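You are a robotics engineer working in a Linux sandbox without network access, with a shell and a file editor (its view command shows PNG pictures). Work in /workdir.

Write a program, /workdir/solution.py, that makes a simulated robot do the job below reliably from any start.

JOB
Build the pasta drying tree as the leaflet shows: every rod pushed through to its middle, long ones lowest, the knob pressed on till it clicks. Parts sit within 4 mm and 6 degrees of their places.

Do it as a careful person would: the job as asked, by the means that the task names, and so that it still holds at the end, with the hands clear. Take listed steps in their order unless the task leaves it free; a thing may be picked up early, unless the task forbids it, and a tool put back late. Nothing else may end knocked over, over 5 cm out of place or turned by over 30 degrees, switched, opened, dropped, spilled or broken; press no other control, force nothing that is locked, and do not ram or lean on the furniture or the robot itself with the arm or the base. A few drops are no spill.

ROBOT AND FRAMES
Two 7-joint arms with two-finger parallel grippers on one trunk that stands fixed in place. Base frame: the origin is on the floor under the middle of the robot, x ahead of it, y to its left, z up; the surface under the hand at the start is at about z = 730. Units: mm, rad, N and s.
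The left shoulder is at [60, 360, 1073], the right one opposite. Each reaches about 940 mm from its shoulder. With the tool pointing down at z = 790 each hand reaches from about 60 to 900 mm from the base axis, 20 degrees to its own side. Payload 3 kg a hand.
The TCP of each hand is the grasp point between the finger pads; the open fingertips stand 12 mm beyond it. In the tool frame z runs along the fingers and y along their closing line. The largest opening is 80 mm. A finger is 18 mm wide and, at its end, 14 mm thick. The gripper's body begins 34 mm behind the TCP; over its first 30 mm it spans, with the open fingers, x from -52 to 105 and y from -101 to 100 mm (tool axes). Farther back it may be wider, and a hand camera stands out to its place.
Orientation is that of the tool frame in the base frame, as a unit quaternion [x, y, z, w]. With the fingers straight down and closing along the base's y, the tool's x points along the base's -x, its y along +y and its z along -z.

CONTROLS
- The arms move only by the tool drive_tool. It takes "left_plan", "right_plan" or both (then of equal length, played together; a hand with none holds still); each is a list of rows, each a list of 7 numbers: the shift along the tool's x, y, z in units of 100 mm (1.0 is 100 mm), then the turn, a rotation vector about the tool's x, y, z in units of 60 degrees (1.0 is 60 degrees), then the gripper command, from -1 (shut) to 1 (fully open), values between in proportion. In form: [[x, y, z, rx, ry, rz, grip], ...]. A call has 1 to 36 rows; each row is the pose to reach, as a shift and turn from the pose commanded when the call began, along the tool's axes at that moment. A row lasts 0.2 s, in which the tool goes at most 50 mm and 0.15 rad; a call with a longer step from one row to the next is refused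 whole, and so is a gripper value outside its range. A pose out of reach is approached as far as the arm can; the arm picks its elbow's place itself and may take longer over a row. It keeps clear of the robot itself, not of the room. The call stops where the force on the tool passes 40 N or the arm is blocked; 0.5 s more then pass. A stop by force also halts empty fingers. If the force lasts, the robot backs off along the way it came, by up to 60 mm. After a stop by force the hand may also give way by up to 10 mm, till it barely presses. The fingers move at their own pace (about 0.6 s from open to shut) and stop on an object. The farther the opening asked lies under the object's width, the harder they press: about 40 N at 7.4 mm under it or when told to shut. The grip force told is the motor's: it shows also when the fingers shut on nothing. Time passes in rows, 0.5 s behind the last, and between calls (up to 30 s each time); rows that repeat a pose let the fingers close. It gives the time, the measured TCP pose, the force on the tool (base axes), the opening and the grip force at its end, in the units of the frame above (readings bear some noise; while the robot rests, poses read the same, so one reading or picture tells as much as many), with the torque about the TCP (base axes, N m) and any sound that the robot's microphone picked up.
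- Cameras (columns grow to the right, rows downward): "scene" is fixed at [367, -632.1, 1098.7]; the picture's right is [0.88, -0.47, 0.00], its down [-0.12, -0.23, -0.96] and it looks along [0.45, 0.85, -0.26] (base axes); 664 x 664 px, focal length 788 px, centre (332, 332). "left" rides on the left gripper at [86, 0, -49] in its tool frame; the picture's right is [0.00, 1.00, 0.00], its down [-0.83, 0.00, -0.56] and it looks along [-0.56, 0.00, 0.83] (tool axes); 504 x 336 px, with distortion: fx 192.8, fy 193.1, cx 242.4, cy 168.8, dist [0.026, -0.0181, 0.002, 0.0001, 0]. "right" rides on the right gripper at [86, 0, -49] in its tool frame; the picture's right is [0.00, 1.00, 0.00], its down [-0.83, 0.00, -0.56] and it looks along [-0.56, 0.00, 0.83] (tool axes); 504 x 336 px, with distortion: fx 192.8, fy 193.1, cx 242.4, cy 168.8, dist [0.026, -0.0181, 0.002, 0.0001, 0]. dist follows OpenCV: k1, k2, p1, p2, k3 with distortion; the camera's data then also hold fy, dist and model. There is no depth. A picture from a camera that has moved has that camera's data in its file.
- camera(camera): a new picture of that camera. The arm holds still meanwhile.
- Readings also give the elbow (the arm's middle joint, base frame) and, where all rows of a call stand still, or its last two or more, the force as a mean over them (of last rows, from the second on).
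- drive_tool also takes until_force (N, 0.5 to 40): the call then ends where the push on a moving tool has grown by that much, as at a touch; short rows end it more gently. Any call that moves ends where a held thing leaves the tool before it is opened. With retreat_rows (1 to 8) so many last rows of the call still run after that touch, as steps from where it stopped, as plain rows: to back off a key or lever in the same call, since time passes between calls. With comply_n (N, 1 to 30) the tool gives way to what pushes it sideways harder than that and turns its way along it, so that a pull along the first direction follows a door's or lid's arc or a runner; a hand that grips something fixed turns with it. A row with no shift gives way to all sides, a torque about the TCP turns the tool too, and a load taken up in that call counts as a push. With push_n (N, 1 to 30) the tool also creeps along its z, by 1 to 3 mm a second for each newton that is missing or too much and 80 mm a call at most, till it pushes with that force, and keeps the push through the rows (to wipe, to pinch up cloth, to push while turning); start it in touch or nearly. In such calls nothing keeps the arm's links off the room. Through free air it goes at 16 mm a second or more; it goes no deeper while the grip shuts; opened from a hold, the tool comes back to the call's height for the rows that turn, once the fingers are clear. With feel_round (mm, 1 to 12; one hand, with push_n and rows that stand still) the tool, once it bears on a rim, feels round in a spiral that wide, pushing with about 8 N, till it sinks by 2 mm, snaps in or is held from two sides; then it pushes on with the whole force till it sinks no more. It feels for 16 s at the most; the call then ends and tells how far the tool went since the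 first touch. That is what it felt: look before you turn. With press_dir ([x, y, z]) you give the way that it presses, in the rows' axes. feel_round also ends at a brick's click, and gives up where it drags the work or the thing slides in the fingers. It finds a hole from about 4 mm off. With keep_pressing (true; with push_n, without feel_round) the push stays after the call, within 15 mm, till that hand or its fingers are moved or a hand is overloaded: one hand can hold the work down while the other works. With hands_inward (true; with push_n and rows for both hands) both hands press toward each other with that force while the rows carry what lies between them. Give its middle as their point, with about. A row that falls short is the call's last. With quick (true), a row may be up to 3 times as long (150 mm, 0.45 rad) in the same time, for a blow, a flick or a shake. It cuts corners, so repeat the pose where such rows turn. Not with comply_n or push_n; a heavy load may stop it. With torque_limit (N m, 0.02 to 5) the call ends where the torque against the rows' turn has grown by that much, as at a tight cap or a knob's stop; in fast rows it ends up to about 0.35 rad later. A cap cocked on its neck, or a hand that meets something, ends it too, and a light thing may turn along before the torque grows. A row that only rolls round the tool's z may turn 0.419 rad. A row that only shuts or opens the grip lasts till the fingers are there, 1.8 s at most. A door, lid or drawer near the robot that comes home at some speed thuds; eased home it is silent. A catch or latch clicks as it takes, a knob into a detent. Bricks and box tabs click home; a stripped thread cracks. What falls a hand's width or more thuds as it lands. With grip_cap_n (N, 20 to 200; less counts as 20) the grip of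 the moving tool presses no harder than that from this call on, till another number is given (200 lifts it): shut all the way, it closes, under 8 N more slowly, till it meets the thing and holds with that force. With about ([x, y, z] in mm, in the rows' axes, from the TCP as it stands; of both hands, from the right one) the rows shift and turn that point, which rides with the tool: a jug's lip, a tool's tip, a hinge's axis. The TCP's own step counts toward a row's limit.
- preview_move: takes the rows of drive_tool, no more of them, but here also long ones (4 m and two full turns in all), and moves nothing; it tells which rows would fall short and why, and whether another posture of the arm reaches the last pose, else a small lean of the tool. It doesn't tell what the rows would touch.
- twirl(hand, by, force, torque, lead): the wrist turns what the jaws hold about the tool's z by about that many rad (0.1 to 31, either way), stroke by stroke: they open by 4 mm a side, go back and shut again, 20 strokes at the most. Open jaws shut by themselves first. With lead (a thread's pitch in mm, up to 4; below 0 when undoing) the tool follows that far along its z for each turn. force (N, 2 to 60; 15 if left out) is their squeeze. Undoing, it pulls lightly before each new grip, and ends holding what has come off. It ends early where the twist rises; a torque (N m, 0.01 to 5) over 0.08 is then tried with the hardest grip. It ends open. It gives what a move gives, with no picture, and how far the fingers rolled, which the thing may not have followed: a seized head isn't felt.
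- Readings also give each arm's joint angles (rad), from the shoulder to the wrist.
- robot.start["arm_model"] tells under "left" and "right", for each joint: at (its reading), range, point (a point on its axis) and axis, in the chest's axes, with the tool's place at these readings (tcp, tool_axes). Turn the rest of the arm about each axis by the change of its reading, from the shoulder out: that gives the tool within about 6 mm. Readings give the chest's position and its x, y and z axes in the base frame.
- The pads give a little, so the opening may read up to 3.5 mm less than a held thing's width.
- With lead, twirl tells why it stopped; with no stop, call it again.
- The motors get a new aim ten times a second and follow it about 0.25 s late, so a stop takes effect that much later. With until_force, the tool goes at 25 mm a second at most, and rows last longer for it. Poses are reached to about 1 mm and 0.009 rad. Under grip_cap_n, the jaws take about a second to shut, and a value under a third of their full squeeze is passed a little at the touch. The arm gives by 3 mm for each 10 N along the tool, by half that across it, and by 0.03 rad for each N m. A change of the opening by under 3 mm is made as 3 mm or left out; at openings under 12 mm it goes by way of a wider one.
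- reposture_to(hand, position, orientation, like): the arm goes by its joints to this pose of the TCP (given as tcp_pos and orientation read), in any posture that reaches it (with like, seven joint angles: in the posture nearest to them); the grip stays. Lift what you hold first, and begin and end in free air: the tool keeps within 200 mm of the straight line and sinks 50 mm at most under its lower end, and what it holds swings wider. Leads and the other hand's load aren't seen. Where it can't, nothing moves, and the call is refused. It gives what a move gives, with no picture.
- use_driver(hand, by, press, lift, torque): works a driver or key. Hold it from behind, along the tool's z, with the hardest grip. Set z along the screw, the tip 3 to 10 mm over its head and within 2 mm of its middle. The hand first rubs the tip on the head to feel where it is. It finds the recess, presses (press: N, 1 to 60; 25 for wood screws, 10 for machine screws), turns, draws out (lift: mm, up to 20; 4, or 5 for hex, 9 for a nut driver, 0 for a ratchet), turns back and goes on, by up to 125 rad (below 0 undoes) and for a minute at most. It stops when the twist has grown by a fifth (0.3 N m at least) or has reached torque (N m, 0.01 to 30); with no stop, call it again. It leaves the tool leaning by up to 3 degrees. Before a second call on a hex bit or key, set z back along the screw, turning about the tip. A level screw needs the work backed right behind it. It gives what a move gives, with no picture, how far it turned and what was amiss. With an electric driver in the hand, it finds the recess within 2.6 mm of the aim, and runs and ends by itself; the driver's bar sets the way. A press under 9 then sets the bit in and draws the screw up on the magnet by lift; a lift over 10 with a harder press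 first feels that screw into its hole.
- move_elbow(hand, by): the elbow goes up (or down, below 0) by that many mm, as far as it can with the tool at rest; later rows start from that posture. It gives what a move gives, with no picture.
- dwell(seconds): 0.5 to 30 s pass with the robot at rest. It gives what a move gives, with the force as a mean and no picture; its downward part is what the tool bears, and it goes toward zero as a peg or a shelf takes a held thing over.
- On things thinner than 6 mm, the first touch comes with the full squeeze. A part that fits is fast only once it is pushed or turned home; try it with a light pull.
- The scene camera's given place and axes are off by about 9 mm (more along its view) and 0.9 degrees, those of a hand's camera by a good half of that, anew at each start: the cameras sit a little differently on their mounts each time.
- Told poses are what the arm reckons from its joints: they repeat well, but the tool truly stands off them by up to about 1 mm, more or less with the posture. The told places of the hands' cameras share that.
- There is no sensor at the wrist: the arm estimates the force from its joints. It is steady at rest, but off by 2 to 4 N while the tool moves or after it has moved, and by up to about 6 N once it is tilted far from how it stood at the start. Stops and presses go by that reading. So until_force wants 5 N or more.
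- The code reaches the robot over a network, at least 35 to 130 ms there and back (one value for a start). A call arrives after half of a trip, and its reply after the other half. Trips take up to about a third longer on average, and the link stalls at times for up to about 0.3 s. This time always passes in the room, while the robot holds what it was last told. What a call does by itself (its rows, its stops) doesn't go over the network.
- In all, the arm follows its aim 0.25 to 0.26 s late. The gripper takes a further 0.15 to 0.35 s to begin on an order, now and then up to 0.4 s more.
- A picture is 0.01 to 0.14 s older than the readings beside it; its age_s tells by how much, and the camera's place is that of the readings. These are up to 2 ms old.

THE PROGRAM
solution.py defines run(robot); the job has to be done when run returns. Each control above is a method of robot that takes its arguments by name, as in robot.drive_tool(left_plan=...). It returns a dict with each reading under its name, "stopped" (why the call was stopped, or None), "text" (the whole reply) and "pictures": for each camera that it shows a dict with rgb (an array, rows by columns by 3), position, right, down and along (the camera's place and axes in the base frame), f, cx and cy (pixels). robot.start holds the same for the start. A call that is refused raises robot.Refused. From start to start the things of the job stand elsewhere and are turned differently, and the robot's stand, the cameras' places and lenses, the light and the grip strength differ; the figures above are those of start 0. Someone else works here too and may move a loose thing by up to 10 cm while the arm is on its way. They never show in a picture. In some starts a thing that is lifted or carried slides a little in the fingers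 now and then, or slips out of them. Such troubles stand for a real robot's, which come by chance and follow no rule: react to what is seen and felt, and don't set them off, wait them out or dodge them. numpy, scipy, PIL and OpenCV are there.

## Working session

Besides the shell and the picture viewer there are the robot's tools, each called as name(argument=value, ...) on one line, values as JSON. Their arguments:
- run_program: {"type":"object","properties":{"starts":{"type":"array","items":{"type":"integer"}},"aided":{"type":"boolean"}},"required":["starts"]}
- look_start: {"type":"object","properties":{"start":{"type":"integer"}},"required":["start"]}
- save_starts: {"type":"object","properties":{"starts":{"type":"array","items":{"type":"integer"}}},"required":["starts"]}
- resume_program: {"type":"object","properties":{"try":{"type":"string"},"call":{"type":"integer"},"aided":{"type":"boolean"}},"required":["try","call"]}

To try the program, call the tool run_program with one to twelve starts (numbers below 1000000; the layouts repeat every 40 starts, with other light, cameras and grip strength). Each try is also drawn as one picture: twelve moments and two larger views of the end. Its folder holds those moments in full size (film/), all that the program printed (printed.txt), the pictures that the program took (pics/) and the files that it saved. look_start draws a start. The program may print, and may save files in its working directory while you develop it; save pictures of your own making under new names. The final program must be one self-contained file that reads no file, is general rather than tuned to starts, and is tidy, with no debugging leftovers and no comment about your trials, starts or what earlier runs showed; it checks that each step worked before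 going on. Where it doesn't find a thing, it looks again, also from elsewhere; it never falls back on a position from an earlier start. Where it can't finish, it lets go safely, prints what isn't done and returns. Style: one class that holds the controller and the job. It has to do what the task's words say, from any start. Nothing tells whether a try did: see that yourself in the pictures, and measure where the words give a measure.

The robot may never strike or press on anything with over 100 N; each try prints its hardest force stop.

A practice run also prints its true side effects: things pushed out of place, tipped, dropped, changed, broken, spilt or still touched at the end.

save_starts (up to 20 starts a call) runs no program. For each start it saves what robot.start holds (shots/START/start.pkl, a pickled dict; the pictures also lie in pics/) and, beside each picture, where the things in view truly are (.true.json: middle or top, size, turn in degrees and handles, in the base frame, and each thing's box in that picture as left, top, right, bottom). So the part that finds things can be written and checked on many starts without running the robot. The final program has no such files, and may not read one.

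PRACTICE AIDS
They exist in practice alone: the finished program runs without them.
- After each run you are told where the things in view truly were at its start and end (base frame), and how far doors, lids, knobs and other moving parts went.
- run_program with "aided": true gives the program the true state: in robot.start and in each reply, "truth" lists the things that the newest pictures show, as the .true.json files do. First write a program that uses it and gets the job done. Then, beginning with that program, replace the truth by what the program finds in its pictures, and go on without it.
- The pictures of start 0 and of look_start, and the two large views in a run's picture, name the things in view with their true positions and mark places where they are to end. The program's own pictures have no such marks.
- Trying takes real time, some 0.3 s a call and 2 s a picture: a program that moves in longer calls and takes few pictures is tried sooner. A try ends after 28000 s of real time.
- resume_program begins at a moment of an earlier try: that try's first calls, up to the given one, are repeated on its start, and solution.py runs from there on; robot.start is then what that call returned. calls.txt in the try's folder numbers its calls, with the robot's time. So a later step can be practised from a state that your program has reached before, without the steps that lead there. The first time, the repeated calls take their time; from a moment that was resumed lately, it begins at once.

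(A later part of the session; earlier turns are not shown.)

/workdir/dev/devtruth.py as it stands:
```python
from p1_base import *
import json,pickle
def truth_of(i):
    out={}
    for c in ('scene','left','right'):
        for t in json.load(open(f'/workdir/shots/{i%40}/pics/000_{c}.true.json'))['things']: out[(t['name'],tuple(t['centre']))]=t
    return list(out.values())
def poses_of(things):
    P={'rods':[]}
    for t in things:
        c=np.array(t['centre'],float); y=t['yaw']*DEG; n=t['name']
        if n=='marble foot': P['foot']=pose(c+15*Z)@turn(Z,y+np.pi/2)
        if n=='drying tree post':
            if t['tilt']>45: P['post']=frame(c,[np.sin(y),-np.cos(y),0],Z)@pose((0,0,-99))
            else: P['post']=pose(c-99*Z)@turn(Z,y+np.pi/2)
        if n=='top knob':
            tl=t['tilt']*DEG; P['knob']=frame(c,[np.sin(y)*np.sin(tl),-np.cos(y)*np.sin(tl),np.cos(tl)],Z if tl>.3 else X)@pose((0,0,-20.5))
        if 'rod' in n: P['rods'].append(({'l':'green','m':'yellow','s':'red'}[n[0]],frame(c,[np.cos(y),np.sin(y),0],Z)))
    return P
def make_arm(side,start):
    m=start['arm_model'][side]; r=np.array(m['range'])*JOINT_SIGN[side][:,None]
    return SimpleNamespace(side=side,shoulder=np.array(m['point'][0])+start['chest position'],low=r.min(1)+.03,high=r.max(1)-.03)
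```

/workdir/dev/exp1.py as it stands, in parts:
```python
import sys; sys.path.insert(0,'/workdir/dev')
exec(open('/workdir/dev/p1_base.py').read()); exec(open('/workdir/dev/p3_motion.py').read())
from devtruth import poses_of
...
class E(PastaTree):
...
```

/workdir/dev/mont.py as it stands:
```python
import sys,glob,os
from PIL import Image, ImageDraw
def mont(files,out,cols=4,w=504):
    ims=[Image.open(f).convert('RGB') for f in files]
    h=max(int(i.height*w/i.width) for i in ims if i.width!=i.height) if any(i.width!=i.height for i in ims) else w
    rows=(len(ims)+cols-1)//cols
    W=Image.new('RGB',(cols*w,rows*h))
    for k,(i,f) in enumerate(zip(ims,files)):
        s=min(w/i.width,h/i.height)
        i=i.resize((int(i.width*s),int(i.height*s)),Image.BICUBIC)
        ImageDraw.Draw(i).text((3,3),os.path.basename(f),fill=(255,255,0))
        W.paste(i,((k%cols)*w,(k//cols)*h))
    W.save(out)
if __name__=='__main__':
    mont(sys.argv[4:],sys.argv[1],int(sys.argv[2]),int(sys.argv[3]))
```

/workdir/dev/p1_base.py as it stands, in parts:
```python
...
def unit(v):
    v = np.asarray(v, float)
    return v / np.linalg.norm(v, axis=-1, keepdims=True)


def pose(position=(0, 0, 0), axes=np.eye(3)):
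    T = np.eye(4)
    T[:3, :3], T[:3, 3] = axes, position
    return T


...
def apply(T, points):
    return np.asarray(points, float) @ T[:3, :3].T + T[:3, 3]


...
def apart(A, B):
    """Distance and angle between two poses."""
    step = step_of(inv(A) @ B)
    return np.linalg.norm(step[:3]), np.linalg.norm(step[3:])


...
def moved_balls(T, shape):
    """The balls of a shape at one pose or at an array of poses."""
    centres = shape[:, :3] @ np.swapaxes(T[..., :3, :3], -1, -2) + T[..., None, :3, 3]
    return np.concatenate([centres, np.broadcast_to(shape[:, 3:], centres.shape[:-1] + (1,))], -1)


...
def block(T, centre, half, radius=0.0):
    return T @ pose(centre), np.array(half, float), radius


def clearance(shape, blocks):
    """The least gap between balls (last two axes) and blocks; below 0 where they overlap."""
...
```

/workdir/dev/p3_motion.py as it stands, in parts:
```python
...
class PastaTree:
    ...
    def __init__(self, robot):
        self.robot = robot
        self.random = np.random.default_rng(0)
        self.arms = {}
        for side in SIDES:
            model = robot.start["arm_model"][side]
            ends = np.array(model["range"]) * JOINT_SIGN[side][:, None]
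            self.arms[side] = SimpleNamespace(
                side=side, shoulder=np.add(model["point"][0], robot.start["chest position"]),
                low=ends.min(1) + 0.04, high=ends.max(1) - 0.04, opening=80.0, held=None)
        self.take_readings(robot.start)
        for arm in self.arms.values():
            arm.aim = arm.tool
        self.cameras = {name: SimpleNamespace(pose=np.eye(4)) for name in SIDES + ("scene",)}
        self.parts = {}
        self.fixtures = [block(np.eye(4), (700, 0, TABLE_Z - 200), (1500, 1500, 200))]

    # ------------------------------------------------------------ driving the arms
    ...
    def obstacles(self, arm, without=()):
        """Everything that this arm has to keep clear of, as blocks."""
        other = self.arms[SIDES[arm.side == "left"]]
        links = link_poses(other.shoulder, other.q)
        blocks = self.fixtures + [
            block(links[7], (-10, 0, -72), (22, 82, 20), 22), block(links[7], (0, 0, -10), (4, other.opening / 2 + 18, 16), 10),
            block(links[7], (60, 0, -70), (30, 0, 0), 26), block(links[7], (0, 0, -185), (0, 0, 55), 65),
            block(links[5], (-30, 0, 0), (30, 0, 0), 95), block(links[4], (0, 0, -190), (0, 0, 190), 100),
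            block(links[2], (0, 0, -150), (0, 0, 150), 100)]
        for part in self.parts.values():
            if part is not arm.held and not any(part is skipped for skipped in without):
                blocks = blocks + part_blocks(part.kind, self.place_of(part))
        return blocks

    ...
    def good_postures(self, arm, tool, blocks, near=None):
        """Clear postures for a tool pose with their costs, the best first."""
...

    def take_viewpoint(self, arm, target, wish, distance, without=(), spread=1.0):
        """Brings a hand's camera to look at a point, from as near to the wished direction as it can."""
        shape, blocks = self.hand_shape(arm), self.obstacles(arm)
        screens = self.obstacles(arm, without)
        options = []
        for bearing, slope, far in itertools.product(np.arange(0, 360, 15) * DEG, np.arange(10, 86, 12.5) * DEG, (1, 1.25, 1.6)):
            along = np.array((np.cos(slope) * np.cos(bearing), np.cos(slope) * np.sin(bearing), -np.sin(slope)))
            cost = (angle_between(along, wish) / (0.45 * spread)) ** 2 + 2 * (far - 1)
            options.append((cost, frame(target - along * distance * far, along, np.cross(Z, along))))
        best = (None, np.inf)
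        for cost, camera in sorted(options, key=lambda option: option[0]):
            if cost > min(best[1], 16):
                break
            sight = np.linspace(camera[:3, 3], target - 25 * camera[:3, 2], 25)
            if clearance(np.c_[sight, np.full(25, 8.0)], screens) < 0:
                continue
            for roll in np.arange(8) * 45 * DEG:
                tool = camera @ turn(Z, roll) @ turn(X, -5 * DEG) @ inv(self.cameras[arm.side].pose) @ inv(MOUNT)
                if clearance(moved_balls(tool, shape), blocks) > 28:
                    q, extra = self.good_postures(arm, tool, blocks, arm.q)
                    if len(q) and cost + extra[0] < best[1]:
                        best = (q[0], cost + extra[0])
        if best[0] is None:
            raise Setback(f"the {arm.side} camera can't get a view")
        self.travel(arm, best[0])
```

View /workdir/dev/v/lay.png

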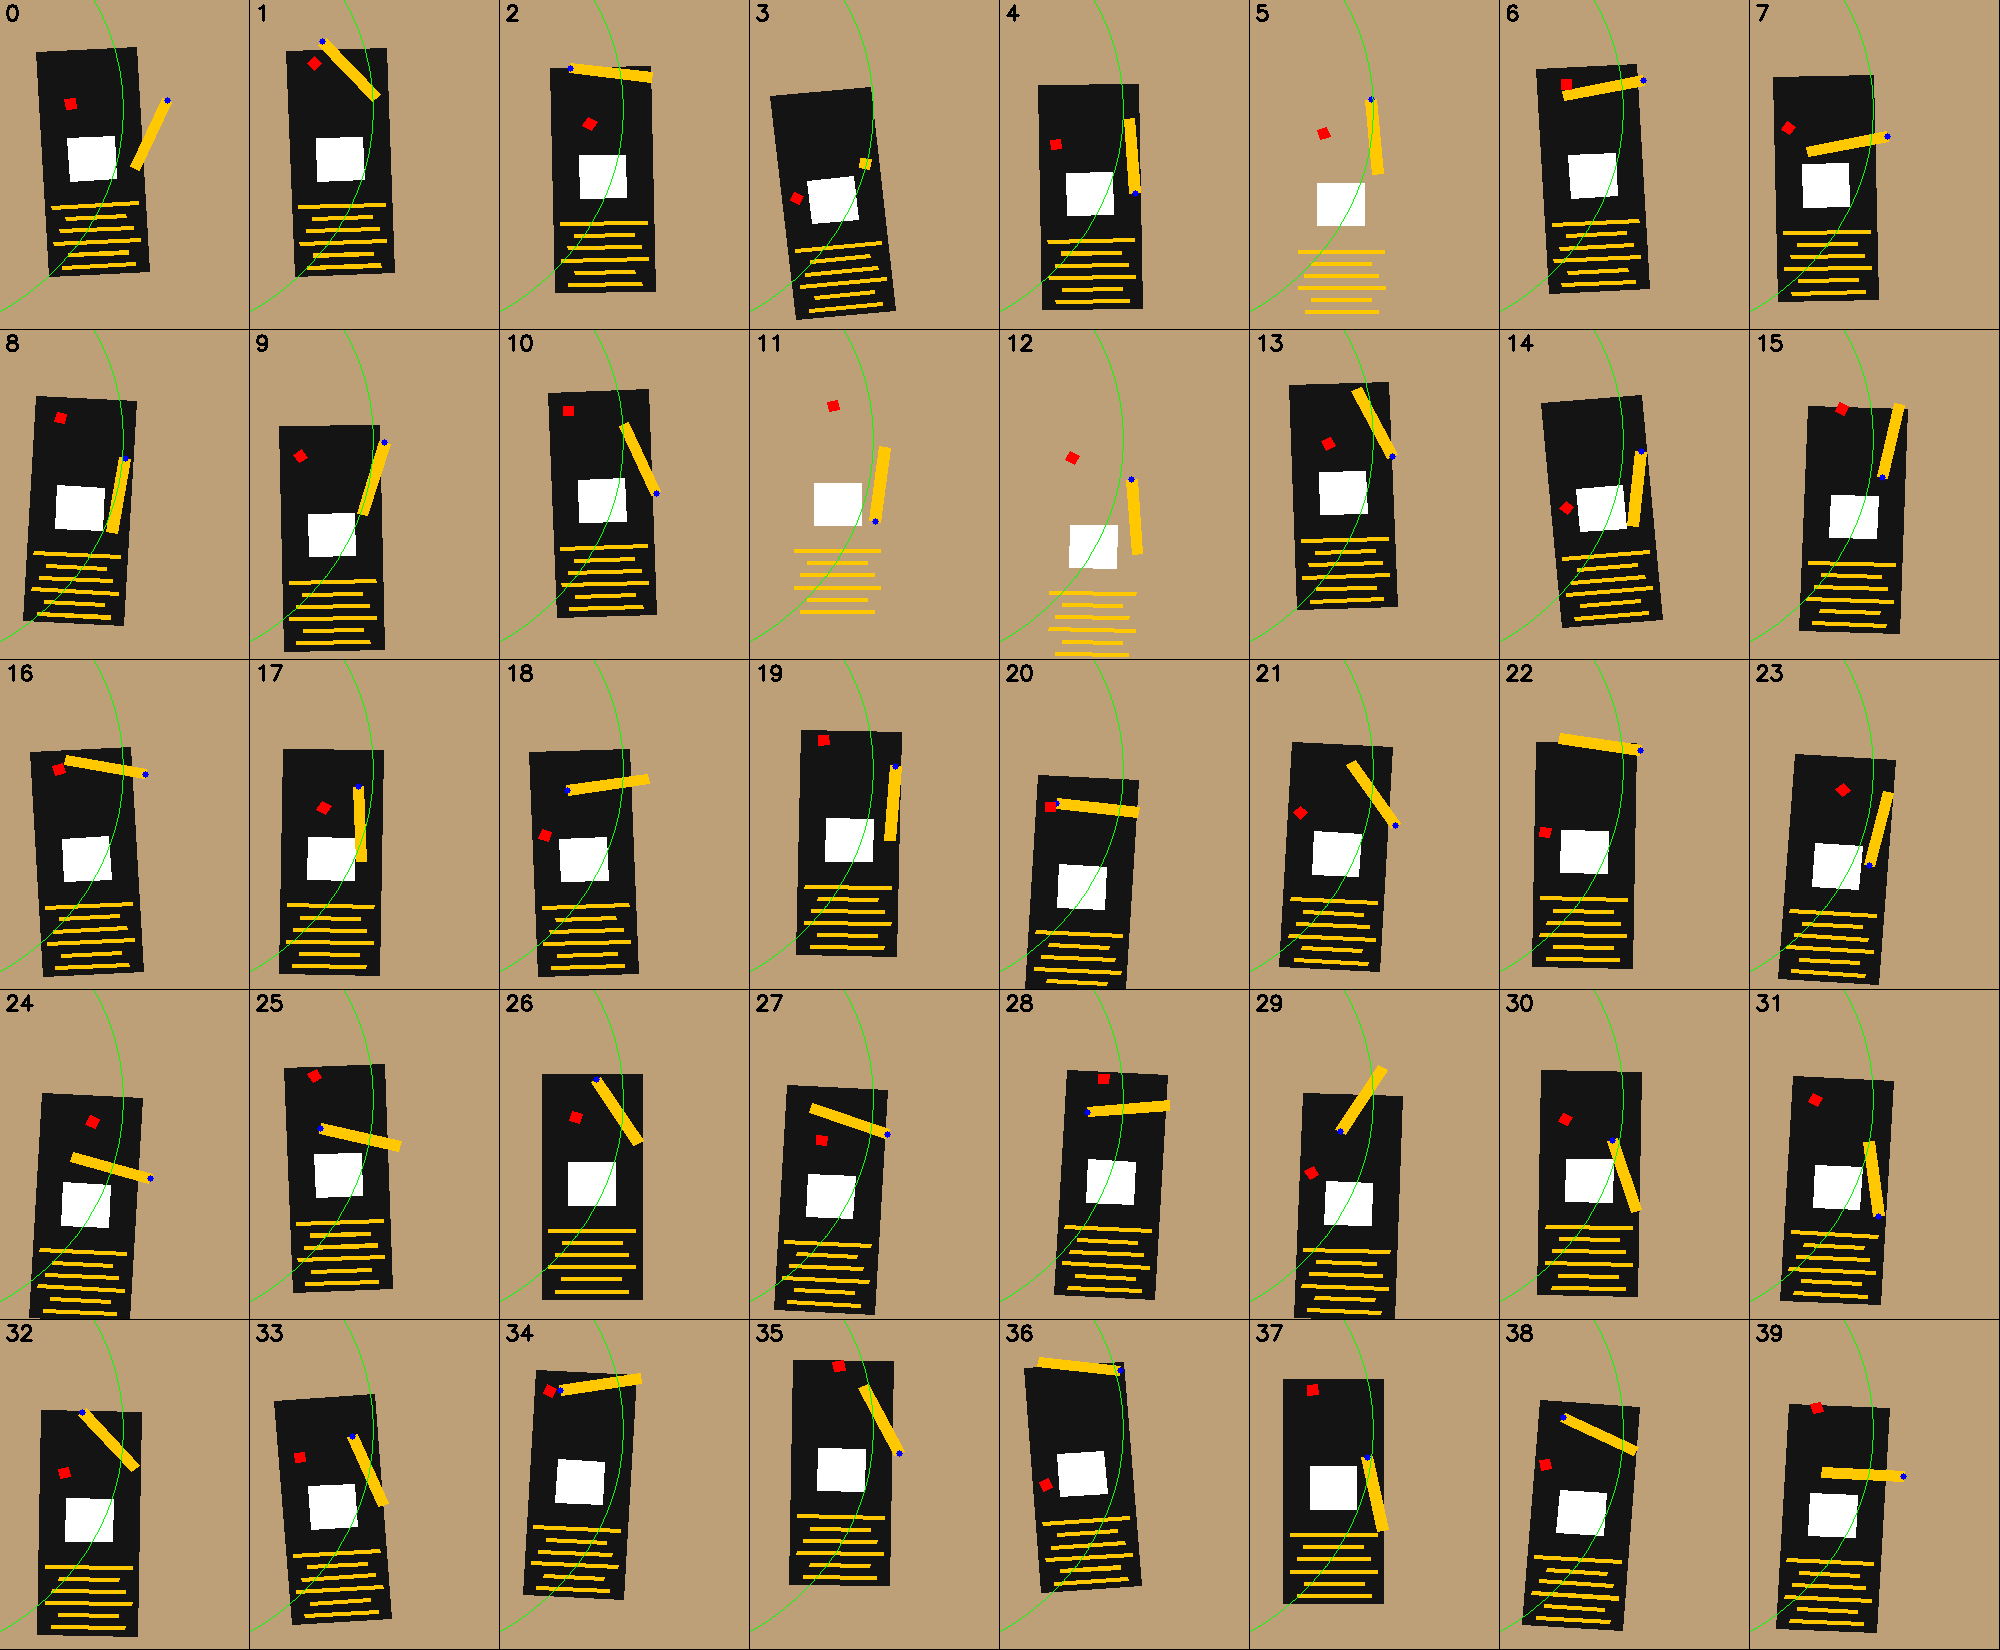

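```bash
cd /workdir; python3 - <<'EOF'
s=open('dev/p3_motion.py').read()
s=s.replace("def take_viewpoint(self, arm, target, wish, distance, without=(), spread=1.0):","def take_viewpoint(self, arm, target, wish, distance, without=(), spread=1.0, unlike=()):")
s=s.replace("""                if clearance(moved_balls(tool, shape), blocks) > 28:
                    q, extra = self.good_postures(arm, tool, blocks, arm.q)
                    if len(q) and cost + extra[0] < best[1]:
                        best = (q[0], cost + extra[0])""","""                total = cost + sum(4 * np.exp(-(apart(tool, other)[1] / 0.9) ** 2) for other in unlike)
                if total < best[1] and clearance(moved_balls(tool, shape), blocks) > 28:
                    q, extra = self.good_postures(arm, tool, blocks, arm.q)
                    if len(q) and total + extra[0] < best[1]:
                        best = (q[0], total + extra[0])""")
s=s.replace("screens = self.obstacles(arm, without)","screens = [b for b in self.obstacles(arm, without) if not any(b is u for u in self.unseen)]")
s=s.replace("blocks = self.fixtures + [","blocks = self.fixtures + self.unseen + [")
s=s.replace("        self.parts = {}\n","        self.parts = {}\n        self.unseen = []\n")
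open('dev/p3_motion.py','w').write(s)
EOF
cat > solution.py <<'EOF'
exec(open('/workdir/dev/exp1.py').read())
import time
def run(robot):
    s=E(robot); E.log=[]; P=poses_of(robot.start['truth']); F=pose(P['foot'][:3,3]); L,R=s.arms['left'],s.arms['right']
    s.near_edge=F[0,3]-200
    s.unseen=[block(F,(150,0,100),(330,520,122))]
    truth={}
    def pic(c):
        o=s.pic(c)
        for t in o['truth']: truth[(t['name'],round(t['centre'][1]/20) if 'rod' in t['name'] else 0)]=t
    for arm,views in ((L,(((20,120),(0.2,0.4,-1)),((60,150),(0,0,-1)),((20,170),(0.25,-0.6,-1)))),(R,(((0,-130),(0.2,-0.3,-1)),((20,-60),(0.1,0.1,-1)),((0,-130),(0.3,0.6,-1))))):
        seen=[arm.aim]
        for (x,y),w in views:
            t0=time.time()
            try: s.take_viewpoint(arm,apply(F,(x,y,-15)),unit(w),340,unlike=seen)
            except Setback as e: print(e); continue
            seen.append(arm.aim); pic(arm.side)
    pic('scene')
    pickle.dump((robot.start,list(truth.values())),open('start.pkl','wb'))
    print([t for t in truth.values() if 'leaf' in t['name']])
EOF
```

```text
(no output)
```

run_program(starts=[0,3], aided=true)

```text
start 0: the program ran to its end; ended at 32 s after 19 calls; force stops 0; side effects: none; picture: runs/015_start0/film.png
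truly, at the start (base frame, mm): marble foot middle [757.0, 196.0, 757.0], turned -87.0 degrees; drying tree post middle [933.0, 276.0, 746.0], turned 157.0 degrees; long drying rod middle [772.0, -78.0, 759.0], turned 3.0 degrees; long drying rod middle [766.0, 42.0, 759.0], turned 3.0 degrees; medium drying rod middle [777.0, -158.0, 759.0], turned 3.0 degrees; medium drying rod middle [770.0, -38.0, 759.0], turned 3.0 degrees; short drying rod middle [768.0, 2.0, 759.0], turned 3.0 degrees; short drying rod middle [775.0, -118.0, 759.0], turned 3.0 degrees; top knob middle [692.0, 377.0, 757.0], turned 6.0 degrees; black work board middle [758.0, 186.0, 746.0], turned -87.0 degrees
truly, at the end (base frame, mm): marble foot middle [757.0, 196.0, 757.0], turned -87.0 degrees; drying tree post middle [933.0, 276.0, 746.0], turned 157.0 degrees; long drying rod middle [772.0, -78.0, 759.0], turned 3.0 degrees; long drying rod middle [766.0, 42.0, 759.0], turned 3.0 degrees; medium drying rod middle [777.0, -158.0, 759.0], turned 3.0 degrees; medium drying rod middle [770.0, -38.0, 759.0], turned 3.0 degrees; short drying rod middle [768.0, 2.0, 759.0], turned 3.0 degrees; short drying rod middle [775.0, -118.0, 759.0], turned 3.0 degrees; top knob middle [692.0, 377.0, 757.0], turned 6.0 degrees; black work board middle [758.0, 186.0, 746.0], turned -87.0 degrees
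[{'name': 'drying tree leaflet', 'centre': [1086.0, 82.0, 863.0], 'size': [420.0, 193.0, 265.0], 'yaw': -92.0, 'tilt': 0, 'foot_top_z': [730.0, 995.0]}]

start 3: the program ran to its end; ended at 29 s after 19 calls; force stops 0; side effects: none; picture: runs/015_start3/film.png
truly, at the start (base frame, mm): marble foot middle [729.0, 59.0, 757.0], turned -84.0 degrees; drying tree post middle [826.0, 179.0, 865.0], turned -99.0 degrees; long drying rod middle [760.0, -215.0, 759.0], turned 6.0 degrees; long drying rod middle [746.0, -95.0, 759.0], turned 6.0 degrees; medium drying rod middle [768.0, -294.0, 759.0], turned 6.0 degrees; medium drying rod middle [755.0, -175.0, 759.0], turned 6.0 degrees; short drying rod middle [751.0, -135.0, 759.0], turned 6.0 degrees; short drying rod middle [764.0, -254.0, 759.0], turned 6.0 degrees; top knob middle [621.0, 65.0, 757.0], turned -25.0 degrees; black work board middle [730.0, 49.0, 746.0], turned -84.0 degrees
truly, at the end (base frame, mm): marble foot middle [729.0, 59.0, 757.0], turned -84.0 degrees; drying tree post middle [826.0, 179.0, 865.0], turned -99.0 degrees; long drying rod middle [760.0, -215.0, 759.0], turned 6.0 degrees; long drying rod middle [746.0, -95.0, 759.0], turned 6.0 degrees; medium drying rod middle [768.0, -294.0, 759.0], turned 6.0 degrees; medium drying rod middle [755.0, -175.0, 759.0], turned 6.0 degrees; short drying rod middle [751.0, -135.0, 759.0], turned 6.0 degrees; short drying rod middle [764.0, -254.0, 759.0], turned 6.0 degrees; top knob middle [621.0, 65.0, 757.0], turned -25.0 degrees; black work board middle [730.0, 49.0, 746.0], turned -84.0 degrees
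[]
```

```bash
cd /workdir; python3 dev/mont.py dev/v/a.png 3 504 $(ls runs/015_start0/pics/*.png runs/015_start3/pics/*.png | grep -v scene | grep -v 000_ | head -12)
```

```text
(no output)
```

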